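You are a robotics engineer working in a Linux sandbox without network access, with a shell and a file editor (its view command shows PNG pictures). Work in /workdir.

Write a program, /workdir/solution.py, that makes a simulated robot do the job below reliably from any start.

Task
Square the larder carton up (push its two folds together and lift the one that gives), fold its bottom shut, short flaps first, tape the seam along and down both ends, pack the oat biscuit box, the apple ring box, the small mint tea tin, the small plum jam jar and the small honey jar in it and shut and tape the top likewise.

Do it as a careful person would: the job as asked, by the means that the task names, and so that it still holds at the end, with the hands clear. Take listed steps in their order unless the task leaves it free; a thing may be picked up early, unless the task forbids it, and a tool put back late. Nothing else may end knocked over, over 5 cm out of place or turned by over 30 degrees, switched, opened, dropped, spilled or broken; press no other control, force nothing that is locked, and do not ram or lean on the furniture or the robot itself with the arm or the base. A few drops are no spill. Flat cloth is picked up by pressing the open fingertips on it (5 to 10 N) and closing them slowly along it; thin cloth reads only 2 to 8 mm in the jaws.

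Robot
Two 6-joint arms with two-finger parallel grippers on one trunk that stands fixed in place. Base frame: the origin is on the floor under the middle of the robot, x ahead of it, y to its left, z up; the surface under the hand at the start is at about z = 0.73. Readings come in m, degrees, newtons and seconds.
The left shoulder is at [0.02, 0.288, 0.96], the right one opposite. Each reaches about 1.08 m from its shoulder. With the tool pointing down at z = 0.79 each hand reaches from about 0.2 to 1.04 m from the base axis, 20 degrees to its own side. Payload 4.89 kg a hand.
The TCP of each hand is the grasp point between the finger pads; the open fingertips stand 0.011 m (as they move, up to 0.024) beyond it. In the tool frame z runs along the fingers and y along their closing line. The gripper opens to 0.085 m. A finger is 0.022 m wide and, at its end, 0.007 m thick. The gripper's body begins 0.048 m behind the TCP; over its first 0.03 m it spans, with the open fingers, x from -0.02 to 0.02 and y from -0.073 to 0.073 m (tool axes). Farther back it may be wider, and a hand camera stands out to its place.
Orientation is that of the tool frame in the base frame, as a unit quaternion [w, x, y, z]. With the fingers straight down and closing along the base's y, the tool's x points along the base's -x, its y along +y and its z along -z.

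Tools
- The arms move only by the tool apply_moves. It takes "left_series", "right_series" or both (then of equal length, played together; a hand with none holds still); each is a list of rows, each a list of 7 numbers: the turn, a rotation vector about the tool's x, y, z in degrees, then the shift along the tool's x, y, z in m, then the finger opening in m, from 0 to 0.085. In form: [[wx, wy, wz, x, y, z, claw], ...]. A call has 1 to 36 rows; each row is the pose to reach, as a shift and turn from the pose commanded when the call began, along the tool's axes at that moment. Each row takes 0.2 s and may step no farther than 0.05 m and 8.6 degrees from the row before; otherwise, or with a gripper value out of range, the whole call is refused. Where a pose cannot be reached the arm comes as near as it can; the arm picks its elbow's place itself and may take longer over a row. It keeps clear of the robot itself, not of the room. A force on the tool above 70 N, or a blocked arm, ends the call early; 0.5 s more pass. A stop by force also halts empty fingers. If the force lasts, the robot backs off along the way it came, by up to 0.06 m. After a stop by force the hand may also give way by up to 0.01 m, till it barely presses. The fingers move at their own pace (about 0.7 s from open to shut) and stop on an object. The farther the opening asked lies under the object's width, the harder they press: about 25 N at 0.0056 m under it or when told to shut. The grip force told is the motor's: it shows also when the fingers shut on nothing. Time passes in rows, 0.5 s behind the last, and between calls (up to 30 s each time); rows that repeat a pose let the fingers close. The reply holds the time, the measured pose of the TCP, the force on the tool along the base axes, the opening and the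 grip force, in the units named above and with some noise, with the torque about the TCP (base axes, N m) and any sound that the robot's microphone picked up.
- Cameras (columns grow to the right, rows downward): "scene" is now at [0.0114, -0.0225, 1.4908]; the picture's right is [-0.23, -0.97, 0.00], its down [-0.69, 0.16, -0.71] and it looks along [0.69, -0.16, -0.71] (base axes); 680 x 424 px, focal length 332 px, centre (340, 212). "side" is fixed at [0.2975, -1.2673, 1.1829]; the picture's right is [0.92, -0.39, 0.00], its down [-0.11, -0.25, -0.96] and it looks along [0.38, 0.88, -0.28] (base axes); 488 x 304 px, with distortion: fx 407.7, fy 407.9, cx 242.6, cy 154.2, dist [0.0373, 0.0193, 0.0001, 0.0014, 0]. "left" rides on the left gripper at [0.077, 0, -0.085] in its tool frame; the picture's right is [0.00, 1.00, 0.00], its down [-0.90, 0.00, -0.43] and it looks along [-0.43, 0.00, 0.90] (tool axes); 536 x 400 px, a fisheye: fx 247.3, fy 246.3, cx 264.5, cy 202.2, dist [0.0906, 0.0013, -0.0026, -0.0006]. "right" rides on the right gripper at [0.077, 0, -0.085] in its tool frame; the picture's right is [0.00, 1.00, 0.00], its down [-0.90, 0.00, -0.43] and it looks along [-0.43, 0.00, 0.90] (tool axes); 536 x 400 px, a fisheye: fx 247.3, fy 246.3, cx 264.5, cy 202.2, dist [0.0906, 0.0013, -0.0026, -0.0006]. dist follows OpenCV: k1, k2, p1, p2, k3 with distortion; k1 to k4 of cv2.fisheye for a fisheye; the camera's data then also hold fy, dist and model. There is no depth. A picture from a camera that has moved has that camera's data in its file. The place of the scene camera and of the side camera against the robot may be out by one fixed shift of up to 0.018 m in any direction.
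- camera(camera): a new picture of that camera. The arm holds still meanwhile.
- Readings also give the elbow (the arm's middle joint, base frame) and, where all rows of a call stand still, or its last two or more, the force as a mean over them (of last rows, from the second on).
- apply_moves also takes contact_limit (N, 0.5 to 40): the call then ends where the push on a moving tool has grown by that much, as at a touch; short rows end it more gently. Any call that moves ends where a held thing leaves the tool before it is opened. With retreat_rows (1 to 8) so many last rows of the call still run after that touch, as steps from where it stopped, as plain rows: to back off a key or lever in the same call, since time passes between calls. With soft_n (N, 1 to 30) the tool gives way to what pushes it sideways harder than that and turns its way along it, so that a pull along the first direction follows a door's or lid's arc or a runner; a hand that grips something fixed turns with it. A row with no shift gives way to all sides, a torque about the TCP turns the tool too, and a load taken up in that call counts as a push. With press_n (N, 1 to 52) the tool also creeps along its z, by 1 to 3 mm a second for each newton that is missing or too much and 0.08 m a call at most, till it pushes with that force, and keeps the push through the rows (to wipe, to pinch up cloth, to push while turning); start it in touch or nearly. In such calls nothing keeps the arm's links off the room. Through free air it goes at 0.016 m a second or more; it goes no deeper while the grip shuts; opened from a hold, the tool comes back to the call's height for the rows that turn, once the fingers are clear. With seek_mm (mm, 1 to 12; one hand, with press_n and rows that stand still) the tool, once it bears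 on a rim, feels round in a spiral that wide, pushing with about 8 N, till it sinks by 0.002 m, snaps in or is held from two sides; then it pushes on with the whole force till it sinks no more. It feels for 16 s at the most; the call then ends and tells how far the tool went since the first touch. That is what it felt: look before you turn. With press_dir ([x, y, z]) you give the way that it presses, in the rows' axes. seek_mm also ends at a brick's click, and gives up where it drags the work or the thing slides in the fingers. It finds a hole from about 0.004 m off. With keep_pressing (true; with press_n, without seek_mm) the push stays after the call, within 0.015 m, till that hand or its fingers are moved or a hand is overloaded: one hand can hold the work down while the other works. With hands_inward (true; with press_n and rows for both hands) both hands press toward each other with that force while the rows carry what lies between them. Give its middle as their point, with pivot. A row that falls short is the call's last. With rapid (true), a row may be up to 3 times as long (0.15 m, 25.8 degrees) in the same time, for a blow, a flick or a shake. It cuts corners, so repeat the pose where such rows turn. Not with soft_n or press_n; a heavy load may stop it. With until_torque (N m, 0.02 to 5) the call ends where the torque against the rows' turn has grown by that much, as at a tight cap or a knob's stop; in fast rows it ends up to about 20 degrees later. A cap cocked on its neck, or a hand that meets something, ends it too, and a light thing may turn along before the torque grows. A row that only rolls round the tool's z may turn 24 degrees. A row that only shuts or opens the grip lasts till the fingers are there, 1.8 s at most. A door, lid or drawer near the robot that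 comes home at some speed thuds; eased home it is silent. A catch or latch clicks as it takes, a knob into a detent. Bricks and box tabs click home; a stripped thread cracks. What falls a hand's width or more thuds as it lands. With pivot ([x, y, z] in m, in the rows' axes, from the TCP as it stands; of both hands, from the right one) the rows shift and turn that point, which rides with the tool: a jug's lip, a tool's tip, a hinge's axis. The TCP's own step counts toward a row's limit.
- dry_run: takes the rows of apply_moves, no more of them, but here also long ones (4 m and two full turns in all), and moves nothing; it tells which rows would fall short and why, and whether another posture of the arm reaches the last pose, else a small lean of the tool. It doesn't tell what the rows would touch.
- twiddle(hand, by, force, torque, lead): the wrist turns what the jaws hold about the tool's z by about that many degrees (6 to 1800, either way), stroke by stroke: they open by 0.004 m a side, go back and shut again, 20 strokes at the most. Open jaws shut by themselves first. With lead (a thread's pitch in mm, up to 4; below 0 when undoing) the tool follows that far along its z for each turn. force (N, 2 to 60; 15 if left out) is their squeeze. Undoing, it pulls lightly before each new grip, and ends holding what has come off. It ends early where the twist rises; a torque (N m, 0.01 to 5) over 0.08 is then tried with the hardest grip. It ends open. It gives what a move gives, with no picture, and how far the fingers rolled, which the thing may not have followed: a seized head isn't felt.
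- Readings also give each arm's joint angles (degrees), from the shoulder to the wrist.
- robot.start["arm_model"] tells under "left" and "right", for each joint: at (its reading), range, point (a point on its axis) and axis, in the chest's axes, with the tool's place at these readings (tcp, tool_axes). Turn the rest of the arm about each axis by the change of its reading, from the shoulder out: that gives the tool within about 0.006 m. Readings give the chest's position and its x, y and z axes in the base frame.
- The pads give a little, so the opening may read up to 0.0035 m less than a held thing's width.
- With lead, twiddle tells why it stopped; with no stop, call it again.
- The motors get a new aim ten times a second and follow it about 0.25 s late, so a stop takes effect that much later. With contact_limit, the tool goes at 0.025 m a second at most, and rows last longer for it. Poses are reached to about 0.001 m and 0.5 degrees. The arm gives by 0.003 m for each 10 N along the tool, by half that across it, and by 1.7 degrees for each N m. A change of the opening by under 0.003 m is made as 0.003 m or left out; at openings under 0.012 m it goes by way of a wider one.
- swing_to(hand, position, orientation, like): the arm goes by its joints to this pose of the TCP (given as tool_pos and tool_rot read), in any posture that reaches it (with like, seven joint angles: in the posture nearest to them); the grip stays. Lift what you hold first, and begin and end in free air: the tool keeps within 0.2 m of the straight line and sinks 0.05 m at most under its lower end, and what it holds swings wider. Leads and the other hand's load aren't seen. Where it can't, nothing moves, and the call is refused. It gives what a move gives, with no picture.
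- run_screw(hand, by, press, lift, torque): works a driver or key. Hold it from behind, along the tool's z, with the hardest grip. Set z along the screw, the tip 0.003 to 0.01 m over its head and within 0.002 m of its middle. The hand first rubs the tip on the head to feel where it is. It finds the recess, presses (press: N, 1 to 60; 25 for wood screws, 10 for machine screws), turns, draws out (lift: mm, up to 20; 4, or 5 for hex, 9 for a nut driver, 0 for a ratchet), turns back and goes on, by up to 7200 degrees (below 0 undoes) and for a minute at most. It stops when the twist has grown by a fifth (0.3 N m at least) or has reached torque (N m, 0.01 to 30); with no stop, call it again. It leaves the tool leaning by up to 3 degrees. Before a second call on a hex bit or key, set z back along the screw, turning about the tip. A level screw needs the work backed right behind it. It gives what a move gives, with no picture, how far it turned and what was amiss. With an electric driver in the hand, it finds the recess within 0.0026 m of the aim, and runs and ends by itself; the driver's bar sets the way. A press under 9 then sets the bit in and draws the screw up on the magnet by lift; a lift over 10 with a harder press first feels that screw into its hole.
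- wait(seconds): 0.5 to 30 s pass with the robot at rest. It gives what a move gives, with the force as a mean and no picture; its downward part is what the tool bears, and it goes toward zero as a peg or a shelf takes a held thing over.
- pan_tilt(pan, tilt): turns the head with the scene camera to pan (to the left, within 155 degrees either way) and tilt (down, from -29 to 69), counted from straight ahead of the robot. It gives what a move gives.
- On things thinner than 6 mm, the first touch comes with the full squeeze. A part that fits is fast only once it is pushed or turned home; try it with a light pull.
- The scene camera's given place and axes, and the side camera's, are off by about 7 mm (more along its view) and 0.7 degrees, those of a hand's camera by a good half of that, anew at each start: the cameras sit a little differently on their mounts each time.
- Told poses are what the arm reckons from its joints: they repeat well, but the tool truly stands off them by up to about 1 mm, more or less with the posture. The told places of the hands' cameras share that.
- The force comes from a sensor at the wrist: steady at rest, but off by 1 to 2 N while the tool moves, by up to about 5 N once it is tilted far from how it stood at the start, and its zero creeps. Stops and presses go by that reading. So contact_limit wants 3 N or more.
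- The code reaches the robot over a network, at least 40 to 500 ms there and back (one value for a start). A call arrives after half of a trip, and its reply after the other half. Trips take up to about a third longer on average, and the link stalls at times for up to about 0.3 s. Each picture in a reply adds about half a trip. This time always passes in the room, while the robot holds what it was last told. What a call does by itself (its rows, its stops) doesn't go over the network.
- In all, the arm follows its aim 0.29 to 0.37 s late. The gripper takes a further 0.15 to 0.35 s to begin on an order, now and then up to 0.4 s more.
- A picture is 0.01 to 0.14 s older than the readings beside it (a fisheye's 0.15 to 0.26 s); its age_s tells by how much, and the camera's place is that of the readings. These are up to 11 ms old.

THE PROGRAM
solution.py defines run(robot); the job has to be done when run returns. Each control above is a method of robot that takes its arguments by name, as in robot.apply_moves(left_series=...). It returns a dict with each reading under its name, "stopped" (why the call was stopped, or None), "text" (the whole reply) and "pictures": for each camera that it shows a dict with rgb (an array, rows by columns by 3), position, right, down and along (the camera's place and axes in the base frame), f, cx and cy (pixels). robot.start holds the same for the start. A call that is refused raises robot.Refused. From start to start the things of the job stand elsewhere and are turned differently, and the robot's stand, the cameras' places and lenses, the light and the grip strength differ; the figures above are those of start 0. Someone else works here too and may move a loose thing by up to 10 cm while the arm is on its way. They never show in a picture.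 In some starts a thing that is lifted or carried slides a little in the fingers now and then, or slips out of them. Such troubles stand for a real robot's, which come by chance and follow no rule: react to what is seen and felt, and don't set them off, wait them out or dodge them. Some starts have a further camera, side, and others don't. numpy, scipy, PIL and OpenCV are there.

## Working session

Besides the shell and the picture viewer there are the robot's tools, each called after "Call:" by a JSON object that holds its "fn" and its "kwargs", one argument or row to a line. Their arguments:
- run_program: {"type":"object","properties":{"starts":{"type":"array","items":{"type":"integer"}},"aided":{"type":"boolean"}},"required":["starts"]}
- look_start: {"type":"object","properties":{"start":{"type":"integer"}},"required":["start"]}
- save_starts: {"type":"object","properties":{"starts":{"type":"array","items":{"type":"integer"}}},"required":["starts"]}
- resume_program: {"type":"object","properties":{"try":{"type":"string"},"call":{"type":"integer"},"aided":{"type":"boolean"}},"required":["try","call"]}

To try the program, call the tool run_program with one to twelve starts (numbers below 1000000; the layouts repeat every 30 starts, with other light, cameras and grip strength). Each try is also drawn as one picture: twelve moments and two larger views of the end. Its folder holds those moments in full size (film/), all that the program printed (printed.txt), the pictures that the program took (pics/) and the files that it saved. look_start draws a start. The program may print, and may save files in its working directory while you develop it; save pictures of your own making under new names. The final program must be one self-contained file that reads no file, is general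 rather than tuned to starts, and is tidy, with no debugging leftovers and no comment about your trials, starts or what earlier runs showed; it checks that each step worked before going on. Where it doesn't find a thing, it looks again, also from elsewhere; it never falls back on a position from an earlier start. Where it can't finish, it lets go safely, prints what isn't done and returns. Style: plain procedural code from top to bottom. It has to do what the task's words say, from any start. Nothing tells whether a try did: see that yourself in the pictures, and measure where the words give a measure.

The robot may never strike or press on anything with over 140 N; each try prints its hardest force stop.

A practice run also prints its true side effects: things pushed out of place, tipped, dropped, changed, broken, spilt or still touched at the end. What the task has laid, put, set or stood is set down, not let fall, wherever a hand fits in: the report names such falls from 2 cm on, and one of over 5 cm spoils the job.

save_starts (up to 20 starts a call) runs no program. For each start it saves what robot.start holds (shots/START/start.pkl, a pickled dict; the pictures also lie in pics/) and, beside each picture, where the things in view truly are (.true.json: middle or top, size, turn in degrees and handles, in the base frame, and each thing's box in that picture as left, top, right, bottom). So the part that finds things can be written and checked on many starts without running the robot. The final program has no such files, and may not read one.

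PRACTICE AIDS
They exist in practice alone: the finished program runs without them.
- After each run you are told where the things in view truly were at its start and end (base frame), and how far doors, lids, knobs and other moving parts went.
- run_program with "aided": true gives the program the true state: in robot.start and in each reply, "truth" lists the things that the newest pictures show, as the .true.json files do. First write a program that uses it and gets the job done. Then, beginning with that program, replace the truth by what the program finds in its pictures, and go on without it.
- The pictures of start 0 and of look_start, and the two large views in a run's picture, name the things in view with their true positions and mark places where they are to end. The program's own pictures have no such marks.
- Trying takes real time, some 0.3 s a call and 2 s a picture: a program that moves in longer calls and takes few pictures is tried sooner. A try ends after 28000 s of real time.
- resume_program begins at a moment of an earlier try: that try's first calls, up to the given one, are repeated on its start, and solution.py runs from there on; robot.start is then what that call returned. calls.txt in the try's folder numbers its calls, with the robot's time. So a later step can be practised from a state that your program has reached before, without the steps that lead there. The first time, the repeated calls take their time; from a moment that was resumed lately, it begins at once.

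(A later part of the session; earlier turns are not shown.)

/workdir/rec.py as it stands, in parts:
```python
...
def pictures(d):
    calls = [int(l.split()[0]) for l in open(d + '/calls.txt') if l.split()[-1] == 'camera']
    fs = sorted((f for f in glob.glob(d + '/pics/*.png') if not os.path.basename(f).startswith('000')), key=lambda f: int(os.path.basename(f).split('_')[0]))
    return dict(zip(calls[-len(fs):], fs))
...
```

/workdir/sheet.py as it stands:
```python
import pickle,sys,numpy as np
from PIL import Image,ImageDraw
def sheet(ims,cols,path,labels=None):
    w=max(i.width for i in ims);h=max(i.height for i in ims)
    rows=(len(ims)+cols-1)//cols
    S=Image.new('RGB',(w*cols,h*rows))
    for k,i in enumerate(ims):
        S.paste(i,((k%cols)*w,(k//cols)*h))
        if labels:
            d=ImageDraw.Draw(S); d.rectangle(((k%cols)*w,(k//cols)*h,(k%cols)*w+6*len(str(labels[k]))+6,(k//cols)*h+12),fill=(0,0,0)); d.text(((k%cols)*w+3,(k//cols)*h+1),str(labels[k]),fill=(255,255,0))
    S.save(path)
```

Call:
{"fn": "run_program", "kwargs": {
  "starts": [162,163,164,165,166,167,168,169,170,171,172,173]
}}

```text
start 162: the program ran to its end; ended at 780 s after 200 calls; force stops 0; side effects: none; picture: runs/085_start162/film.png
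truly, at the start (base frame, m): larder carton middle [0.74, -0.285, 0.732], turned -90.0 degrees; oat biscuit box middle [0.73, -0.061, 0.761], turned -105.0 degrees; larder carton inside top [0.695, -0.285, 0.808], turned -90.0 degrees; apple ring box middle [0.823, -0.062, 0.765], turned -105.0 degrees; small mint tea tin middle [0.757, 0.04, 0.774], turned -105.0 degrees; small plum jam jar middle [0.666, 0.049, 0.771], turned -105.0 degrees; small honey jar middle [0.642, -0.044, 0.771], turned -105.0 degrees; larder carton front bottom flap middle [0.651, -0.285, 0.732], turned to 0.0 degrees (shut 90.0, open 0.0); larder carton left bottom flap middle [0.655, -0.25, 0.738], turned to 0.0 degrees (shut 90.0, open 0.0); larder carton back bottom flap middle [0.651, -0.435, 0.741], turned to 0.0 degrees (shut 90.0, open 0.0); larder carton right bottom flap middle [0.655, -0.47, 0.734], turned to -0.0 degrees (shut 90.0, open 0.0); larder goods board middle [0.741, -0.02, 0.735], turned -105.0 degrees; larder carton left wall middle [0.74, -0.25, 0.738], turned to 2.0 degrees (shut 90.0, open 0.0); larder carton back wall middle [0.74, -0.435, 0.741], turned to 178.0 degrees (shut 90.0, open 0.0); larder carton right wall middle [0.74, -0.47, 0.734], turned to 2.0 degrees (shut 90.0, open 0.0); larder carton left top flap middle [0.825, -0.25, 0.738], turned to 0.0 degrees (shut 90.0, open 0.0)
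truly, at the end (base frame, m): larder carton middle [0.804, -0.296, 0.856], turned 135.0 degrees; oat biscuit box middle [0.73, -0.061, 0.761], turned -105.0 degrees; larder carton inside top [0.75, -0.351, 0.901], turned 135.0 degrees; apple ring box middle [0.823, -0.062, 0.765], turned -105.0 degrees; small mint tea tin middle [0.757, 0.04, 0.774], turned -105.0 degrees; small plum jam jar middle [0.666, 0.049, 0.771], turned -105.0 degrees; small honey jar middle [0.642, -0.044, 0.771], turned -105.0 degrees; larder carton back wall middle [0.693, -0.403, 0.856], turned to 91.7 degrees (shut 90.0, open 0.0); larder carton back bottom flap middle [0.72, -0.376, 0.907], turned to 90.2 degrees (shut 90.0, open 0.0); larder carton right bottom flap middle [0.696, -0.298, 0.903], turned to 90.0 degrees (shut 90.0, open 0.0)
truly, parts that move: larder carton front bottom flap turns from 90 (shut) to 0 (open) degrees: 0 at the start, 0 to 90.3 on the way, 90.3 at the end; larder carton left bottom flap turns from 90 (shut) to 0 (open) degrees: 0 at the start, 0 to 116.3 on the way, 90 at the end; larder carton back bottom flap turns from 90 (shut) to 0 (open) degrees: 0 at the start, -7.3 to 90.3 on the way, 90.2 at the end; larder carton right bottom flap turns from 90 (shut) to 0 (open) degrees: -0 at the start, -0 to 122.4 on the way, 90 at the end; larder carton left wall turns from 90 (shut) to 0 (open) degrees: 2 at the start, 2 to 135 on the way, 88.3 at the end; larder carton back wall turns from 90 (shut) to 0 (open) degrees: 178 at the start, 45 to 178 on the way, 91.7 at the end; larder carton right wall turns from 90 (shut) to 0 (open) degrees: 2 at the start, 2 to 135 on the way, 88.3 at the end; larder carton left top flap turns from 90 (shut) to 0 (open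) degrees: 0 at the start, 0 to 0 on the way, 0 at the end
tip the carton over: the left hand cannot reach
tip the carton over: the left hand cannot reach
tip the carton over: the left hand cannot reach
tip the carton over: the left hand cannot reach
tip the carton over: the left hand cannot reach
tip the carton over: the left hand cannot reach
Not done: tip the carton over; stand it top up; pack the oat biscuit box; pack the apple ring box; pack the mint tea tin; pack the plum jam jar; pack the honey jar; fold the top shut; tape the top

start 163: the program ran to its end; ended at 1618 s after 456 calls; force stops 0; side effects: none; picture: runs/085_start163/film.png
truly, at the start (base frame, m): larder carton middle [0.758, -0.179, 0.732], turned -99.0 degrees; oat biscuit box middle [0.738, 0.123, 0.761], turned -168.0 degrees; larder carton inside top [0.714, -0.172, 0.808], turned -99.0 degrees; apple ring box middle [0.779, 0.04, 0.765], turned -168.0 degrees; small mint tea tin middle [0.84, 0.145, 0.774], turned -168.0 degrees; small plum jam jar middle [0.807, 0.23, 0.771], turned -168.0 degrees; small honey jar middle [0.713, 0.21, 0.771], turned -168.0 degrees; larder carton back bottom flap middle [0.647, -0.313, 0.741], turned to 0.0 degrees (shut 90.0, open 0.0); larder carton front bottom flap middle [0.67, -0.165, 0.732], turned to 0.0 degrees (shut 90.0, open 0.0); larder carton left bottom flap middle [0.679, -0.131, 0.738], turned to 0.0 degrees (shut 90.0, open 0.0); larder carton right bottom flap middle [0.645, -0.349, 0.734], turned to -0.0 degrees (shut 90.0, open 0.0); larder carton back wall middle [0.735, -0.327, 0.741], turned to 178.0 degrees (shut 90.0, open 0.0); larder carton left wall middle [0.763, -0.144, 0.738], turned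 to 2.0 degrees (shut 90.0, open 0.0); larder carton back top flap middle [0.822, -0.34, 0.741], turned to 0.0 degrees (shut 90.0, open 0.0); larder carton left top flap middle [0.847, -0.157, 0.738], turned to 0.0 degrees (shut 90.0, open 0.0); larder carton front top flap middle [0.845, -0.192, 0.732], turned to 0.0 degrees (shut 90.0, open 0.0)
truly, at the end (base frame, m): larder carton middle [0.785, -0.195, 0.782], turned -45.0 degrees; oat biscuit box middle [0.677, -0.233, 0.758], turned -45.0 degrees; larder carton inside top [0.731, -0.249, 0.738], turned -45.0 degrees; apple ring box middle [0.748, -0.314, 0.762], turned 133.0 degrees; small mint tea tin middle [0.752, -0.224, 0.767], turned 136.0 degrees; small plum jam jar middle [0.708, -0.175, 0.768], turned -64.0 degrees; small honey jar middle [0.804, -0.271, 0.768], turned 117.0 degrees
truly, parts that move: larder carton back bottom flap turns from 90 (shut) to 0 (open) degrees: 0 at the start, -7 to 90.3 on the way, 90 at the end; larder carton front bottom flap turns from 90 (shut) to 0 (open) degrees: 0 at the start, 0 to 90.3 on the way, 90 at the end; larder carton left bottom flap turns from 90 (shut) to 0 (open) degrees: 0 at the start, 0 to 117.7 on the way, 89.7 at the end; larder carton right bottom flap turns from 90 (shut) to 0 (open) degrees: -0 at the start, -0 to 122.8 on the way, 89.7 at the end; larder carton back wall turns from 90 (shut) to 0 (open) degrees: 178 at the start, 45 to 178 on the way, 90.2 at the end; larder carton left wall turns from 90 (shut) to 0 (open) degrees: 2 at the start, 2 to 135 on the way, 89.8 at the end; larder carton back top flap turns from 90 (shut) to 0 (open) degrees: 0 at the start, -7.2 to 90.3 on the way, 90.2 at the end; larder carton left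 top flap turns from 90 (shut) to 0 (open) degrees: 0 at the start, 0 to 111.5 on the way, 90 at the end
fold the bottom shut: long flap half shut: the push is -0 N
fold the bottom shut: edge of a long flap: the push is 10 N
fold the bottom shut: edge of a long flap: the push is 10 N
tape the bottom: the right hand cannot reach
The carton is packed and taped shut.

start 164: the program ran to its end; ended at 1494 s after 407 calls; force stops 0; side effects: none; picture: runs/085_start164/film.png
truly, at the start (base frame, m): larder carton middle [0.822, -0.261, 0.732], turned -92.0 degrees; oat biscuit box middle [0.877, -0.007, 0.761], turned -123.0 degrees; larder carton inside top [0.778, -0.259, 0.808], turned -92.0 degrees; apple ring box middle [0.964, -0.038, 0.765], turned -123.0 degrees; small mint tea tin middle [0.934, 0.08, 0.774], turned -123.0 degrees; small plum jam jar middle [0.851, 0.117, 0.771], turned -123.0 degrees; small honey jar middle [0.799, 0.037, 0.771], turned -123.0 degrees; larder carton back bottom flap middle [0.727, -0.407, 0.741], turned to 0.0 degrees (shut 90.0, open 0.0); larder carton front bottom flap middle [0.734, -0.257, 0.732], turned to 0.0 degrees (shut 90.0, open 0.0); larder carton left bottom flap middle [0.739, -0.222, 0.738], turned to 0.0 degrees (shut 90.0, open 0.0); larder carton right bottom flap middle [0.729, -0.442, 0.734], turned to -0.0 degrees (shut 90.0, open 0.0); larder goods board middle [0.9, 0.028, 0.735], turned -123.0 degrees; larder carton back wall middle [0.816, -0.411, 0.741], turned to 178.0 degrees (shut 90.0, open 0.0); larder carton left wall middle [0.824, -0.226, 0.738], turned to 2.0 degrees (shut 90.0, open 0.0); larder carton right wall middle [0.814, -0.446, 0.734], turned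 to 2.0 degrees (shut 90.0, open 0.0)
truly, at the end (base frame, m): larder carton middle [0.831, -0.222, 0.782], turned -45.0 degrees; oat biscuit box middle [0.722, -0.263, 0.758], turned -44.0 degrees; larder carton inside top [0.777, -0.276, 0.738], turned -45.0 degrees; apple ring box middle [0.791, -0.341, 0.762], turned 134.0 degrees; small mint tea tin middle [0.803, -0.25, 0.767], turned -134.0 degrees; small plum jam jar middle [0.75, -0.209, 0.768], turned -15.0 degrees; small honey jar middle [0.843, -0.3, 0.768], turned 167.0 degrees
truly, parts that move: larder carton back bottom flap turns from 90 (shut) to 0 (open) degrees: 0 at the start, -7.5 to 90.3 on the way, 90 at the end; larder carton front bottom flap turns from 90 (shut) to 0 (open) degrees: 0 at the start, 0 to 90.3 on the way, 90 at the end; larder carton left bottom flap turns from 90 (shut) to 0 (open) degrees: 0 at the start, 0 to 113.3 on the way, 89.7 at the end; larder carton right bottom flap turns from 90 (shut) to 0 (open) degrees: -0 at the start, -0 to 128.1 on the way, 89.7 at the end; larder carton back wall turns from 90 (shut) to 0 (open) degrees: 178 at the start, 45 to 178 on the way, 90.6 at the end; larder carton left wall turns from 90 (shut) to 0 (open) degrees: 2 at the start, 2 to 135 on the way, 89.4 at the end; larder carton right wall turns from 90 (shut) to 0 (open) degrees: 2 at the start, 2 to 135 on the way, 89.4 at the end; larder carton back top flap turns from 90 (shut) to 0 (open) degrees: 0 at the start, -7.6 to 90.3 on the way, 90.2 at the end
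tape the top: it slipped out of the fingers
The carton is packed and taped shut.

start 165: the program ran to its end; ended at 1474 s after 397 calls; force stops 0; side effects: none; picture: runs/085_start165/film.png
truly, at the start (base frame, m): larder carton middle [0.766, -0.133, 0.732], turned -67.0 degrees; oat biscuit box middle [0.817, 0.2, 0.761], turned 32.0 degrees; larder carton inside top [0.725, -0.15, 0.808], turned -67.0 degrees; apple ring box middle [0.751, 0.264, 0.765], turned 32.0 degrees; small mint tea tin middle [0.729, 0.145, 0.774], turned 32.0 degrees; small plum jam jar middle [0.788, 0.076, 0.771], turned 32.0 degrees; small honey jar middle [0.87, 0.126, 0.771], turned 32.0 degrees; larder carton back bottom flap middle [0.742, -0.305, 0.741], turned to 0.0 degrees (shut 90.0, open 0.0); larder carton right bottom flap middle [0.759, -0.336, 0.734], turned to -0.0 degrees (shut 90.0, open 0.0); larder carton front bottom flap middle [0.684, -0.167, 0.732], turned to 0.0 degrees (shut 90.0, open 0.0); larder carton left bottom flap middle [0.674, -0.133, 0.738], turned to 0.0 degrees (shut 90.0, open 0.0); larder carton back wall middle [0.824, -0.271, 0.741], turned to 178.0 degrees (shut 90.0, open 0.0); larder carton left wall middle [0.752, -0.1, 0.738], turned to 2.0 degrees (shut 90.0, open 0.0); larder carton back top flap middle [0.906, -0.236, 0.741], turned to 0.0 degrees (shut 90.0, open 0.0); larder goods board middle [0.781, 0.177, 0.735], turned 32.0 degrees; larder carton front top flap middle [0.848, -0.098, 0.732], turned to 0.0 degrees (shut 90.0, open 0.0)
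truly, at the end (base frame, m): larder carton middle [0.845, -0.185, 0.782], turned -45.0 degrees; oat biscuit box middle [0.736, -0.225, 0.758], turned 134.0 degrees; larder carton inside top [0.791, -0.24, 0.738], turned -45.0 degrees; apple ring box middle [0.806, -0.306, 0.762], turned -46.0 degrees; small mint tea tin middle [0.808, -0.221, 0.767], turned 135.0 degrees; small plum jam jar middle [0.768, -0.167, 0.768], turned 137.0 degrees; small honey jar middle [0.863, -0.266, 0.768], turned -42.0 degrees
truly, parts that move: larder carton back bottom flap turns from 90 (shut) to 0 (open) degrees: 0 at the start, -6 to 90.3 on the way, 90 at the end; larder carton right bottom flap turns from 90 (shut) to 0 (open) degrees: -0 at the start, -0 to 114 on the way, 89.7 at the end; larder carton front bottom flap turns from 90 (shut) to 0 (open) degrees: 0 at the start, 0 to 90.3 on the way, 90 at the end; larder carton left bottom flap turns from 90 (shut) to 0 (open) degrees: 0 at the start, 0 to 130.9 on the way, 89.7 at the end; larder carton back wall turns from 90 (shut) to 0 (open) degrees: 178 at the start, 45 to 178 on the way, 90.3 at the end; larder carton left wall turns from 90 (shut) to 0 (open) degrees: 2 at the start, 2 to 135 on the way, 89.7 at the end; larder carton back top flap turns from 90 (shut) to 0 (open) degrees: 0 at the start, -5.4 to 90.3 on the way, 90.2 at the end; larder carton front top flap turns from 90 (shut) to 0 (open) degrees: 0 at the start, 0 to 90.3 on the way, 90.3 at the end
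pack the mint tea tin: the mint tea tin is not in the jaws
The carton is packed and taped shut.

start 166: the program ran to its end; ended at 1456 s after 399 calls; force stops 0; side effects: none; picture: runs/085_start166/film.png
truly, at the start (base frame, m): oat biscuit box middle [0.812, 0.143, 0.761], turned -16.0 degrees; larder carton inside top [0.745, -0.135, 0.808], turned -90.0 degrees; apple ring box middle [0.817, 0.236, 0.765], turned -16.0 degrees; small mint tea tin middle [0.713, 0.172, 0.774], turned -16.0 degrees; small plum jam jar middle [0.701, 0.082, 0.771], turned -16.0 degrees; small honey jar middle [0.793, 0.055, 0.771], turned -16.0 degrees; larder carton back bottom flap middle [0.701, -0.285, 0.741], turned to 0.0 degrees (shut 90.0, open 0.0); larder carton right bottom flap middle [0.705, -0.32, 0.734], turned to -0.0 degrees (shut 90.0, open 0.0); larder carton front bottom flap middle [0.701, -0.135, 0.732], turned to 0.0 degrees (shut 90.0, open 0.0); larder carton back wall middle [0.79, -0.285, 0.741], turned to 178.0 degrees (shut 90.0, open 0.0); larder carton left bottom flap middle [0.705, -0.1, 0.738], turned to 0.0 degrees (shut 90.0, open 0.0); larder carton right wall middle [0.79, -0.32, 0.734], turned to 2.0 degrees (shut 90.0, open 0.0); larder carton left wall middle [0.79, -0.1, 0.738], turned to 2.0 degrees (shut 90.0, open 0.0); larder carton back top flap middle [0.879, -0.285, 0.741], turned to 0.0 degrees (shut 90.0, open 0.0); larder carton right top flap middle [0.875, -0.32, 0.734], turned to -0.0 degrees (shut 90.0, open 0.0); larder carton front top flap middle [0.879, -0.135, 0.732], turned to 0.0 degrees (shut 90.0, open 0.0)
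truly, at the end (base frame, m): larder carton middle [0.844, -0.176, 0.782], turned -45.0 degrees; oat biscuit box middle [0.74, -0.221, 0.758], turned 135.0 degrees; larder carton inside top [0.79, -0.231, 0.738], turned -45.0 degrees; apple ring box middle [0.802, -0.295, 0.762], turned -44.0 degrees; small mint tea tin middle [0.817, -0.207, 0.767], turned -45.0 degrees; small plum jam jar middle [0.769, -0.159, 0.768], turned 89.0 degrees; small honey jar middle [0.858, -0.258, 0.768], turned -92.0 degrees
truly, parts that move: larder carton back bottom flap turns from 90 (shut) to 0 (open) degrees: 0 at the start, -7.8 to 90.3 on the way, 90 at the end; larder carton right bottom flap turns from 90 (shut) to 0 (open) degrees: -0 at the start, -0 to 113.8 on the way, 89.7 at the end; larder carton front bottom flap turns from 90 (shut) to 0 (open) degrees: 0 at the start, 0 to 90.3 on the way, 90 at the end; larder carton back wall turns from 90 (shut) to 0 (open) degrees: 178 at the start, 45 to 178 on the way, 90.9 at the end; larder carton left bottom flap turns from 90 (shut) to 0 (open) degrees: 0 at the start, 0 to 128.4 on the way, 89.7 at the end; larder carton right wall turns from 90 (shut) to 0 (open) degrees: 2 at the start, 2 to 135 on the way, 89.1 at the end; larder carton left wall turns from 90 (shut) to 0 (open) degrees: 2 at the start, 2 to 135 on the way, 89.1 at the end; larder carton back top flap turns from 90 (shut) to 0 (open) degrees: 0 at the start, -5.2 to 90.3 on the way, 90.3 at the end
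square the carton up: the carton had to be pushed clear of its neighbours first
The carton is packed and taped shut.

start 167: the program ran to its end; ended at 1464 s after 402 calls; force stops 0; side effects: none; picture: runs/085_start167/film.png
truly, at the start (base frame, m): larder carton middle [0.84, -0.185, 0.732], turned -90.0 degrees; oat biscuit box middle [0.894, 0.151, 0.761], turned 32.0 degrees; larder carton inside top [0.795, -0.185, 0.808], turned -90.0 degrees; apple ring box middle [0.827, 0.216, 0.765], turned 32.0 degrees; small mint tea tin middle [0.806, 0.096, 0.774], turned 32.0 degrees; small plum jam jar middle [0.866, 0.027, 0.771], turned 32.0 degrees; small honey jar middle [0.947, 0.078, 0.771], turned 32.0 degrees; larder goods board middle [0.858, 0.129, 0.735], turned 32.0 degrees; larder carton front bottom flap middle [0.751, -0.185, 0.732], turned to 0.0 degrees (shut 90.0, open 0.0); larder carton left bottom flap middle [0.755, -0.15, 0.738], turned to 0.0 degrees (shut 90.0, open 0.0); larder carton back bottom flap middle [0.751, -0.335, 0.741], turned to 0.0 degrees (shut 90.0, open 0.0); larder carton right bottom flap middle [0.755, -0.37, 0.734], turned to -0.0 degrees (shut 90.0, open 0.0)
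truly, at the end (base frame, m): larder carton middle [0.889, -0.136, 0.782], turned -46.0 degrees; oat biscuit box middle [0.784, -0.179, 0.758], turned -45.0 degrees; larder carton inside top [0.834, -0.189, 0.738], turned -46.0 degrees; apple ring box middle [0.844, -0.255, 0.762], turned -44.0 degrees; small mint tea tin middle [0.862, -0.169, 0.767], turned -136.0 degrees; small plum jam jar middle [0.809, -0.128, 0.768], turned 149.0 degrees; small honey jar middle [0.9, -0.215, 0.768], turned -57.0 degrees
truly, parts that move: larder carton front bottom flap turns from 90 (shut) to 0 (open) degrees: 0 at the start, -1.5 to 90.3 on the way, 90 at the end; larder carton left bottom flap turns from 90 (shut) to 0 (open) degrees: 0 at the start, 0 to 115.4 on the way, 89.7 at the end; larder carton back bottom flap turns from 90 (shut) to 0 (open) degrees: 0 at the start, -5.6 to 90.3 on the way, 90 at the end; larder carton right bottom flap turns from 90 (shut) to 0 (open) degrees: -0 at the start, -0 to 123.2 on the way, 89.7 at the end; larder carton back wall turns from 90 (shut) to 0 (open) degrees: 178 at the start, 45.4 to 178 on the way, 90.9 at the end; larder carton back top flap turns from 90 (shut) to 0 (open) degrees: 0 at the start, -4.2 to 90.3 on the way, 90.2 at the end; larder carton front top flap turns from 90 (shut) to 0 (open) degrees: 0 at the start, 0 to 90.3 on the way, 90.3 at the end; larder carton left wall turns from 90 (shut) to 0 (open) degrees: 2 at the start, 2 to 134.6 on the way, 89.1 at the end
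The carton is packed and taped shut.

start 168: the program ran to its end; ended at 1706 s after 464 calls; force stops 0; side effects: lp honey was dropped, not set down; small honey jar was let fall 11 cm into its place; picture: runs/085_start168/film.png
truly, at the start (base frame, m): larder carton middle [0.791, -0.215, 0.732], turned -60.0 degrees; oat biscuit box middle [0.775, 0.129, 0.761], turned 69.0 degrees; larder carton inside top [0.752, -0.237, 0.808], turned -60.0 degrees; apple ring box middle [0.683, 0.14, 0.765], turned 69.0 degrees; small mint tea tin middle [0.738, 0.032, 0.774], turned 69.0 degrees; small plum jam jar middle [0.827, 0.013, 0.771], turned 69.0 degrees; small honey jar middle [0.861, 0.102, 0.771], turned 69.0 degrees; larder carton front bottom flap middle [0.714, -0.259, 0.732], turned to 0.0 degrees (shut 90.0, open 0.0); larder carton left bottom flap middle [0.7, -0.227, 0.738], turned to 0.0 degrees (shut 90.0, open 0.0); larder carton back bottom flap middle [0.789, -0.389, 0.741], turned to 0.0 degrees (shut 90.0, open 0.0); larder goods board middle [0.76, 0.089, 0.735], turned 69.0 degrees; larder carton right bottom flap middle [0.81, -0.418, 0.734], turned to -0.0 degrees (shut 90.0, open 0.0); larder carton left wall middle [0.773, -0.185, 0.738], turned to 2.0 degrees (shut 90.0, open 0.0); larder carton back wall middle [0.866, -0.345, 0.741], turned to 178.0 degrees (shut 90.0, open 0.0); larder carton right wall middle [0.884, -0.375, 0.734], turned to 2.0 degrees (shut 90.0, open 0.0); blue tape gun middle [0.757, -0.586, 0.759], turned 7.0 degrees
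truly, at the end (base frame, m): larder carton middle [0.783, -0.193, 0.782], turned -45.0 degrees; oat biscuit box middle [0.675, -0.233, 0.758], turned 135.0 degrees; larder carton inside top [0.729, -0.247, 0.738], turned -45.0 degrees; apple ring box middle [0.745, -0.309, 0.762], turned -45.0 degrees; small mint tea tin middle [0.754, -0.223, 0.768], turned 135.0 degrees; small plum jam jar middle [0.703, -0.179, 0.768], turned -169.0 degrees; small honey jar middle [0.797, 0.213, 0.761], turned -40.0 degrees; larder carton back top flap middle [0.674, -0.302, 0.871], turned to -0.1 degrees (shut 90.0, open 0.0)
truly, parts that move: larder carton front bottom flap turns from 90 (shut) to 0 (open) degrees: 0 at the start, 0 to 90.3 on the way, 90.1 at the end; larder carton left bottom flap turns from 90 (shut) to 0 (open) degrees: 0 at the start, 0 to 131.6 on the way, 89.8 at the end; larder carton back bottom flap turns from 90 (shut) to 0 (open) degrees: 0 at the start, -5.3 to 90.3 on the way, 90.1 at the end; larder carton right bottom flap turns from 90 (shut) to 0 (open) degrees: -0 at the start, -0 to 111.8 on the way, 89.8 at the end; larder carton left wall turns from 90 (shut) to 0 (open) degrees: 2 at the start, 2 to 135 on the way, 89.9 at the end; larder carton back wall turns from 90 (shut) to 0 (open) degrees: 178 at the start, 45 to 178 on the way, 90.1 at the end; larder carton right wall turns from 90 (shut) to 0 (open) degrees: 2 at the start, 2 to 135 on the way, 89.9 at the end; larder carton left top flap turns from 90 (shut) to 0 (open) degrees: 0 at the start, 0 to 0 on the way, 0 at the end
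tape the bottom: it slipped out of the fingers
pack the honey jar: it slipped out of the fingers
pack the honey jar: the honey jar is not to be seen
pack the honey jar: the honey jar is not to be seen
pack the honey jar: the honey jar is not to be seen
pack the honey jar: the honey jar is not to be seen
pack the honey jar: the honey jar is not to be seen
Not done: pack the honey jar; fold the top shut; tape the top

start 169: the program ran to its end; ended at 1702 s after 445 calls; force stops 0; side effects: none; picture: runs/085_start169/film.png
truly, at the start (base frame, m): larder carton middle [0.715, -0.219, 0.732], turned -65.0 degrees; oat biscuit box middle [0.898, 0.099, 0.761], turned -9.0 degrees; larder carton inside top [0.674, -0.238, 0.808], turned -65.0 degrees; apple ring box middle [0.89, 0.192, 0.765], turned -9.0 degrees; small mint tea tin middle [0.795, 0.115, 0.774], turned -9.0 degrees; small plum jam jar middle [0.796, 0.024, 0.771], turned -9.0 degrees; small honey jar middle [0.891, 0.01, 0.771], turned -9.0 degrees; larder carton left bottom flap middle [0.623, -0.223, 0.738], turned to 0.0 degrees (shut 90.0, open 0.0); larder carton front bottom flap middle [0.634, -0.256, 0.732], turned to 0.0 degrees (shut 90.0, open 0.0); larder carton back bottom flap middle [0.697, -0.392, 0.741], turned to 0.0 degrees (shut 90.0, open 0.0); larder carton left wall middle [0.7, -0.187, 0.738], turned to 2.0 degrees (shut 90.0, open 0.0); larder carton back wall middle [0.778, -0.355, 0.741], turned to 178.0 degrees (shut 90.0, open 0.0); larder carton right bottom flap middle [0.716, -0.423, 0.734], turned to -0.0 degrees (shut 90.0, open 0.0); larder carton right wall middle [0.793, -0.387, 0.734], turned to 2.0 degrees (shut 90.0, open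 0.0); larder carton left top flap middle [0.777, -0.151, 0.738], turned to 0.0 degrees (shut 90.0, open 0.0); larder carton front top flap middle [0.796, -0.182, 0.732], turned to 0.0 degrees (shut 90.0, open 0.0)
truly, at the end (base frame, m): larder carton middle [0.794, -0.216, 0.782], turned -45.0 degrees; oat biscuit box middle [0.685, -0.253, 0.758], turned 134.0 degrees; larder carton inside top [0.739, -0.27, 0.738], turned -45.0 degrees; apple ring box middle [0.756, -0.333, 0.762], turned -46.0 degrees; small mint tea tin middle [0.766, -0.243, 0.767], turned -135.0 degrees; small plum jam jar middle [0.719, -0.195, 0.768], turned 112.0 degrees; small honey jar middle [0.815, -0.294, 0.768], turned -73.0 degrees
truly, parts that move: larder carton left bottom flap turns from 90 (shut) to 0 (open) degrees: 0 at the start, 0 to 127.8 on the way, 89.7 at the end; larder carton front bottom flap turns from 90 (shut) to 0 (open) degrees: 0 at the start, -0.5 to 90.3 on the way, 90 at the end; larder carton back bottom flap turns from 90 (shut) to 0 (open) degrees: 0 at the start, -6.4 to 90.3 on the way, 90 at the end; larder carton left wall turns from 90 (shut) to 0 (open) degrees: 2 at the start, 2 to 135 on the way, 89.7 at the end; larder carton back wall turns from 90 (shut) to 0 (open) degrees: 178 at the start, 45 to 178 on the way, 90.3 at the end; larder carton right bottom flap turns from 90 (shut) to 0 (open) degrees: -0 at the start, -0 to 113.5 on the way, 89.7 at the end; larder carton right wall turns from 90 (shut) to 0 (open) degrees: 2 at the start, 2 to 135 on the way, 89.7 at the end; larder carton left top flap turns from 90 (shut) to 0 (open) degrees: 0 at the start, 0 to 112 on the way, 90 at the end
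square the carton up: the carton had to be pushed clear of its neighbours first
pack the oat biscuit box: it slipped out of the fingers
pack the apple ring box: it slipped out of the fingers
The carton is packed and taped shut.

start 170: the program ran to its end; ended at 1655 s after 451 calls; force stops 0; side effects: none; picture: runs/085_start170/film.png
truly, at the start (base frame, m): larder carton middle [0.801, -0.269, 0.732], turned -68.0 degrees; oat biscuit box middle [0.873, 0.142, 0.761], turned 135.0 degrees; larder carton inside top [0.76, -0.286, 0.808], turned -68.0 degrees; apple ring box middle [0.824, 0.064, 0.765], turned 135.0 degrees; small mint tea tin middle [0.946, 0.068, 0.774], turned 135.0 degrees; small plum jam jar middle [1.0, 0.141, 0.771], turned 135.0 degrees; small honey jar middle [0.933, 0.21, 0.771], turned 135.0 degrees; larder carton back bottom flap middle [0.775, -0.442, 0.741], turned to 0.0 degrees (shut 90.0, open 0.0); larder carton right bottom flap middle [0.792, -0.473, 0.734], turned to -0.0 degrees (shut 90.0, open 0.0); larder carton front bottom flap middle [0.719, -0.303, 0.732], turned to 0.0 degrees (shut 90.0, open 0.0); larder carton left bottom flap middle [0.709, -0.269, 0.738], turned to 0.0 degrees (shut 90.0, open 0.0); larder carton back wall middle [0.857, -0.408, 0.741], turned to 178.0 degrees (shut 90.0, open 0.0); larder carton left wall middle [0.788, -0.237, 0.738], turned to 2.0 degrees (shut 90.0, open 0.0); blue tape gun middle [0.842, -0.632, 0.759], turned -23.0 degrees
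truly, at the end (base frame, m): larder carton middle [0.843, -0.224, 0.782], turned -45.0 degrees; oat biscuit box middle [0.731, -0.275, 0.758], turned -43.0 degrees; larder carton inside top [0.789, -0.279, 0.738], turned -45.0 degrees; apple ring box middle [0.803, -0.343, 0.762], turned 134.0 degrees; small mint tea tin middle [0.816, -0.255, 0.767], turned -134.0 degrees; small plum jam jar middle [0.77, -0.211, 0.768], turned -78.0 degrees; small honey jar middle [0.856, -0.304, 0.768], turned 57.0 degrees
truly, parts that move: larder carton back bottom flap turns from 90 (shut) to 0 (open) degrees: 0 at the start, -4.2 to 90.3 on the way, 90 at the end; larder carton right bottom flap turns from 90 (shut) to 0 (open) degrees: -0 at the start, -0 to 113 on the way, 89.7 at the end; larder carton front bottom flap turns from 90 (shut) to 0 (open) degrees: 0 at the start, 0 to 90.3 on the way, 90 at the end; larder carton left bottom flap turns from 90 (shut) to 0 (open) degrees: 0 at the start, 0 to 132.6 on the way, 89.7 at the end; larder carton back wall turns from 90 (shut) to 0 (open) degrees: 178 at the start, 45 to 178 on the way, 91.2 at the end; larder carton left wall turns from 90 (shut) to 0 (open) degrees: 2 at the start, 2 to 135 on the way, 88.8 at the end; larder carton back top flap turns from 90 (shut) to 0 (open) degrees: 0 at the start, -4.4 to 90.3 on the way, 90.3 at the end; larder carton front top flap turns from 90 (shut) to 0 (open) degrees: 0 at the start, 0 to 90.3 on the way, 90.3 at the end
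square the carton up: the carton had to be pushed clear of its neighbours first
pack the plum jam jar: the plum jam jar is not in the jaws
The carton is packed and taped shut.

start 171: the program ran to its end; ended at 1607 s after 442 calls; force stops 0; side effects: none; picture: runs/085_start171/film.png
truly, at the start (base frame, m): larder carton middle [0.855, -0.129, 0.732], turned -98.0 degrees; oat biscuit box middle [0.944, 0.298, 0.761], turned 31.0 degrees; larder carton inside top [0.811, -0.122, 0.808], turned -98.0 degrees; apple ring box middle [0.878, 0.364, 0.765], turned 31.0 degrees; small mint tea tin middle [0.854, 0.245, 0.774], turned 31.0 degrees; small plum jam jar middle [0.912, 0.175, 0.771], turned 31.0 degrees; small honey jar middle [0.995, 0.224, 0.771], turned 31.0 degrees; larder carton back bottom flap middle [0.746, -0.265, 0.741], turned to 0.0 degrees (shut 90.0, open 0.0); larder carton right bottom flap middle [0.745, -0.3, 0.734], turned to -0.0 degrees (shut 90.0, open 0.0); larder carton front bottom flap middle [0.767, -0.116, 0.732], turned to 0.0 degrees (shut 90.0, open 0.0); larder carton left bottom flap middle [0.775, -0.082, 0.738], turned to 0.0 degrees (shut 90.0, open 0.0); larder carton back wall middle [0.834, -0.277, 0.741], turned to 178.0 degrees (shut 90.0, open 0.0); larder carton left wall middle [0.86, -0.094, 0.738], turned to 2.0 degrees (shut 90.0, open 0.0); larder carton back top flap middle [0.922, -0.289, 0.741], turned to 0.0 degrees (shut 90.0, open 0.0); larder carton front top flap middle [0.943, -0.141, 0.732], turned to 0.0 degrees (shut 90.0, open 0.0)
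truly, at the end (base frame, m): larder carton middle [0.883, -0.094, 0.782], turned -46.0 degrees; oat biscuit box middle [0.777, -0.133, 0.758], turned 134.0 degrees; larder carton inside top [0.828, -0.147, 0.738], turned -46.0 degrees; apple ring box middle [0.836, -0.208, 0.762], turned -44.0 degrees; small mint tea tin middle [0.853, -0.125, 0.767], turned -46.0 degrees; small plum jam jar middle [0.804, -0.081, 0.768], turned -179.0 degrees; small honey jar middle [0.893, -0.172, 0.768], turned -1.0 degrees
truly, parts that move: larder carton back bottom flap turns from 90 (shut) to 0 (open) degrees: 0 at the start, -7.5 to 90.3 on the way, 90 at the end; larder carton right bottom flap turns from 90 (shut) to 0 (open) degrees: -0 at the start, -0 to 116 on the way, 89.7 at the end; larder carton front bottom flap turns from 90 (shut) to 0 (open) degrees: 0 at the start, -0.3 to 90.3 on the way, 90 at the end; larder carton left bottom flap turns from 90 (shut) to 0 (open) degrees: 0 at the start, 0 to 122.5 on the way, 89.7 at the end; larder carton back wall turns from 90 (shut) to 0 (open) degrees: 178 at the start, 45 to 178 on the way, 90.6 at the end; larder carton left wall turns from 90 (shut) to 0 (open) degrees: 2 at the start, 2 to 135 on the way, 89.4 at the end; larder carton back top flap turns from 90 (shut) to 0 (open) degrees: 0 at the start, -7.2 to 90.3 on the way, 90.2 at the end; larder carton front top flap turns from 90 (shut) to 0 (open) degrees: 0 at the start, 0 to 90.3 on the way, 90.3 at the end
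The carton is packed and taped shut.

start 172: the program ran to its end; ended at 578 s after 172 calls; force stops 0; side effects: none; picture: runs/085_start172/film.png
truly, at the start (base frame, m): larder carton middle [0.821, -0.214, 0.732], turned -92.0 degrees; oat biscuit box middle [0.956, 0.063, 0.761], turned -34.0 degrees; larder carton inside top [0.776, -0.212, 0.808], turned -92.0 degrees; apple ring box middle [0.988, 0.15, 0.765], turned -34.0 degrees; small mint tea tin middle [0.87, 0.122, 0.774], turned -34.0 degrees; small plum jam jar middle [0.831, 0.04, 0.771], turned -34.0 degrees; small honey jar middle [0.91, -0.014, 0.771], turned -34.0 degrees; larder carton back bottom flap middle [0.727, -0.361, 0.741], turned to 0.0 degrees (shut 90.0, open 0.0); larder carton right bottom flap middle [0.73, -0.396, 0.734], turned to -0.0 degrees (shut 90.0, open 0.0); larder goods board middle [0.921, 0.087, 0.735], turned -34.0 degrees; larder carton front bottom flap middle [0.732, -0.211, 0.732], turned to 0.0 degrees (shut 90.0, open 0.0)
truly, at the end (base frame, m): larder carton middle [0.821, -0.214, 0.732], turned -92.0 degrees; oat biscuit box middle [0.956, 0.063, 0.761], turned -34.0 degrees; larder carton inside top [0.776, -0.212, 0.808], turned -92.0 degrees; apple ring box middle [0.988, 0.15, 0.765], turned -34.0 degrees; small mint tea tin middle [0.87, 0.122, 0.774], turned -34.0 degrees; small plum jam jar middle [0.831, 0.04, 0.771], turned -34.0 degrees; small honey jar middle [0.91, -0.014, 0.771], turned -34.0 degrees
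truly, parts that move: larder carton back bottom flap turns from 90 (shut) to 0 (open) degrees: 0 at the start, 0 to 0 on the way, 0 at the end; larder carton right bottom flap turns from 90 (shut) to 0 (open) degrees: -0 at the start, -0 to -0 on the way, -0 at the end; larder carton front bottom flap turns from 90 (shut) to 0 (open) degrees: 0 at the start, 0 to 0 on the way, 0 at the end; larder carton back wall turns from 90 (shut) to 0 (open) degrees: 178 at the start, 178 to 178 on the way, 178 at the end; larder carton back top flap turns from 90 (shut) to 0 (open) degrees: 0 at the start, 0 to 0 on the way, 0 at the end; larder carton front top flap turns from 90 (shut) to 0 (open) degrees: 0 at the start, 0 to 0 on the way, 0 at the end; larder carton left wall turns from 90 (shut) to 0 (open) degrees: 2 at the start, 2 to 2 on the way, 2 at the end; larder carton left top flap turns from 90 (shut) to 0 (open) degrees: 0 at the start, 0 to 0 on the way, 0 at the end
find the carton, the tape gun and the goods: the views of the flat carton do not agree
find the carton, the tape gun and the goods: the views of the flat carton do not agree
find the carton, the tape gun and the goods: the views of the flat carton do not agree
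find the carton, the tape gun and the goods: the views of the flat carton do not agree
find the carton, the tape gun and the goods: the views of the flat carton do not agree
find the carton, the tape gun and the goods: the views of the flat carton do not agree
Not done: find the carton, the tape gun and the goods; square the carton up; stand it bottom up; fold the bottom shut; tape the bottom; tip the carton over; stand it top up; pack the oat biscuit box; pack the apple ring box; pack the mint tea tin; pack the plum jam jar; pack the honey jar; fold the top shut; tape the top

start 173: the program ran to its end; ended at 1448 s after 407 calls; force stops 0; side effects: none; picture: runs/085_start173/film.png
truly, at the start (base frame, m): larder carton middle [0.812, -0.02, 0.732], turned -98.0 degrees; oat biscuit box middle [0.837, 0.271, 0.761], turned -1.0 degrees; larder carton inside top [0.767, -0.014, 0.808], turned -98.0 degrees; apple ring box middle [0.817, 0.362, 0.765], turned -1.0 degrees; small mint tea tin middle [0.733, 0.274, 0.774], turned -1.0 degrees; small plum jam jar middle [0.745, 0.183, 0.771], turned -1.0 degrees; small honey jar middle [0.841, 0.181, 0.771], turned -1.0 degrees; larder carton back bottom flap middle [0.704, -0.156, 0.741], turned to 0.0 degrees (shut 90.0, open 0.0); larder carton right bottom flap middle [0.703, -0.192, 0.734], turned to -0.0 degrees (shut 90.0, open 0.0); larder carton front bottom flap middle [0.723, -0.008, 0.732], turned to 0.0 degrees (shut 90.0, open 0.0); larder goods board middle [0.795, 0.272, 0.735], turned -1.0 degrees; larder carton left bottom flap middle [0.732, 0.026, 0.738], turned to 0.0 degrees (shut 90.0, open 0.0); larder carton back wall middle [0.792, -0.168, 0.741], turned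 to 178.0 degrees (shut 90.0, open 0.0)
truly, at the end (base frame, m): larder carton middle [0.843, -0.082, 0.782], turned -45.0 degrees; oat biscuit box middle [0.735, -0.122, 0.758], turned 136.0 degrees; larder carton inside top [0.789, -0.137, 0.738], turned -45.0 degrees; apple ring box middle [0.81, -0.196, 0.762], turned -43.0 degrees; small mint tea tin middle [0.814, -0.111, 0.767], turned 136.0 degrees; small plum jam jar middle [0.761, -0.07, 0.768], turned 103.0 degrees; small honey jar middle [0.859, -0.159, 0.768], turned -81.0 degrees
truly, parts that move: larder carton back bottom flap turns from 90 (shut) to 0 (open) degrees: 0 at the start, -5.8 to 90.3 on the way, 90 at the end; larder carton right bottom flap turns from 90 (shut) to 0 (open) degrees: -0 at the start, -0 to 113 on the way, 89.7 at the end; larder carton front bottom flap turns from 90 (shut) to 0 (open) degrees: 0 at the start, 0 to 90.3 on the way, 90 at the end; larder carton left bottom flap turns from 90 (shut) to 0 (open) degrees: 0 at the start, 0 to 132.4 on the way, 89.7 at the end; larder carton back wall turns from 90 (shut) to 0 (open) degrees: 178 at the start, 45 to 178 on the way, 90.3 at the end; larder carton left wall turns from 90 (shut) to 0 (open) degrees: 2 at the start, 2 to 135 on the way, 89.7 at the end; larder carton front top flap turns from 90 (shut) to 0 (open) degrees: 0 at the start, 0 to 90.3 on the way, 90.3 at the end; larder carton back top flap turns from 90 (shut) to 0 (open) degrees: 0 at the start, -6.2 to 90.3 on the way, 90.2 at the end
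The carton is packed and taped shut.
```

```bash
cd /workdir && python - <<'E'
import rec
from sheet import sheet
from PIL import Image
P=rec.pictures('runs/085_start172'); ks=sorted(P)[:8]
sheet([Image.open(P[k]).convert('RGB').resize((402,300)) for k in ks],4,'/tmp/v.png',ks)
E
```

```text
(no output)
```

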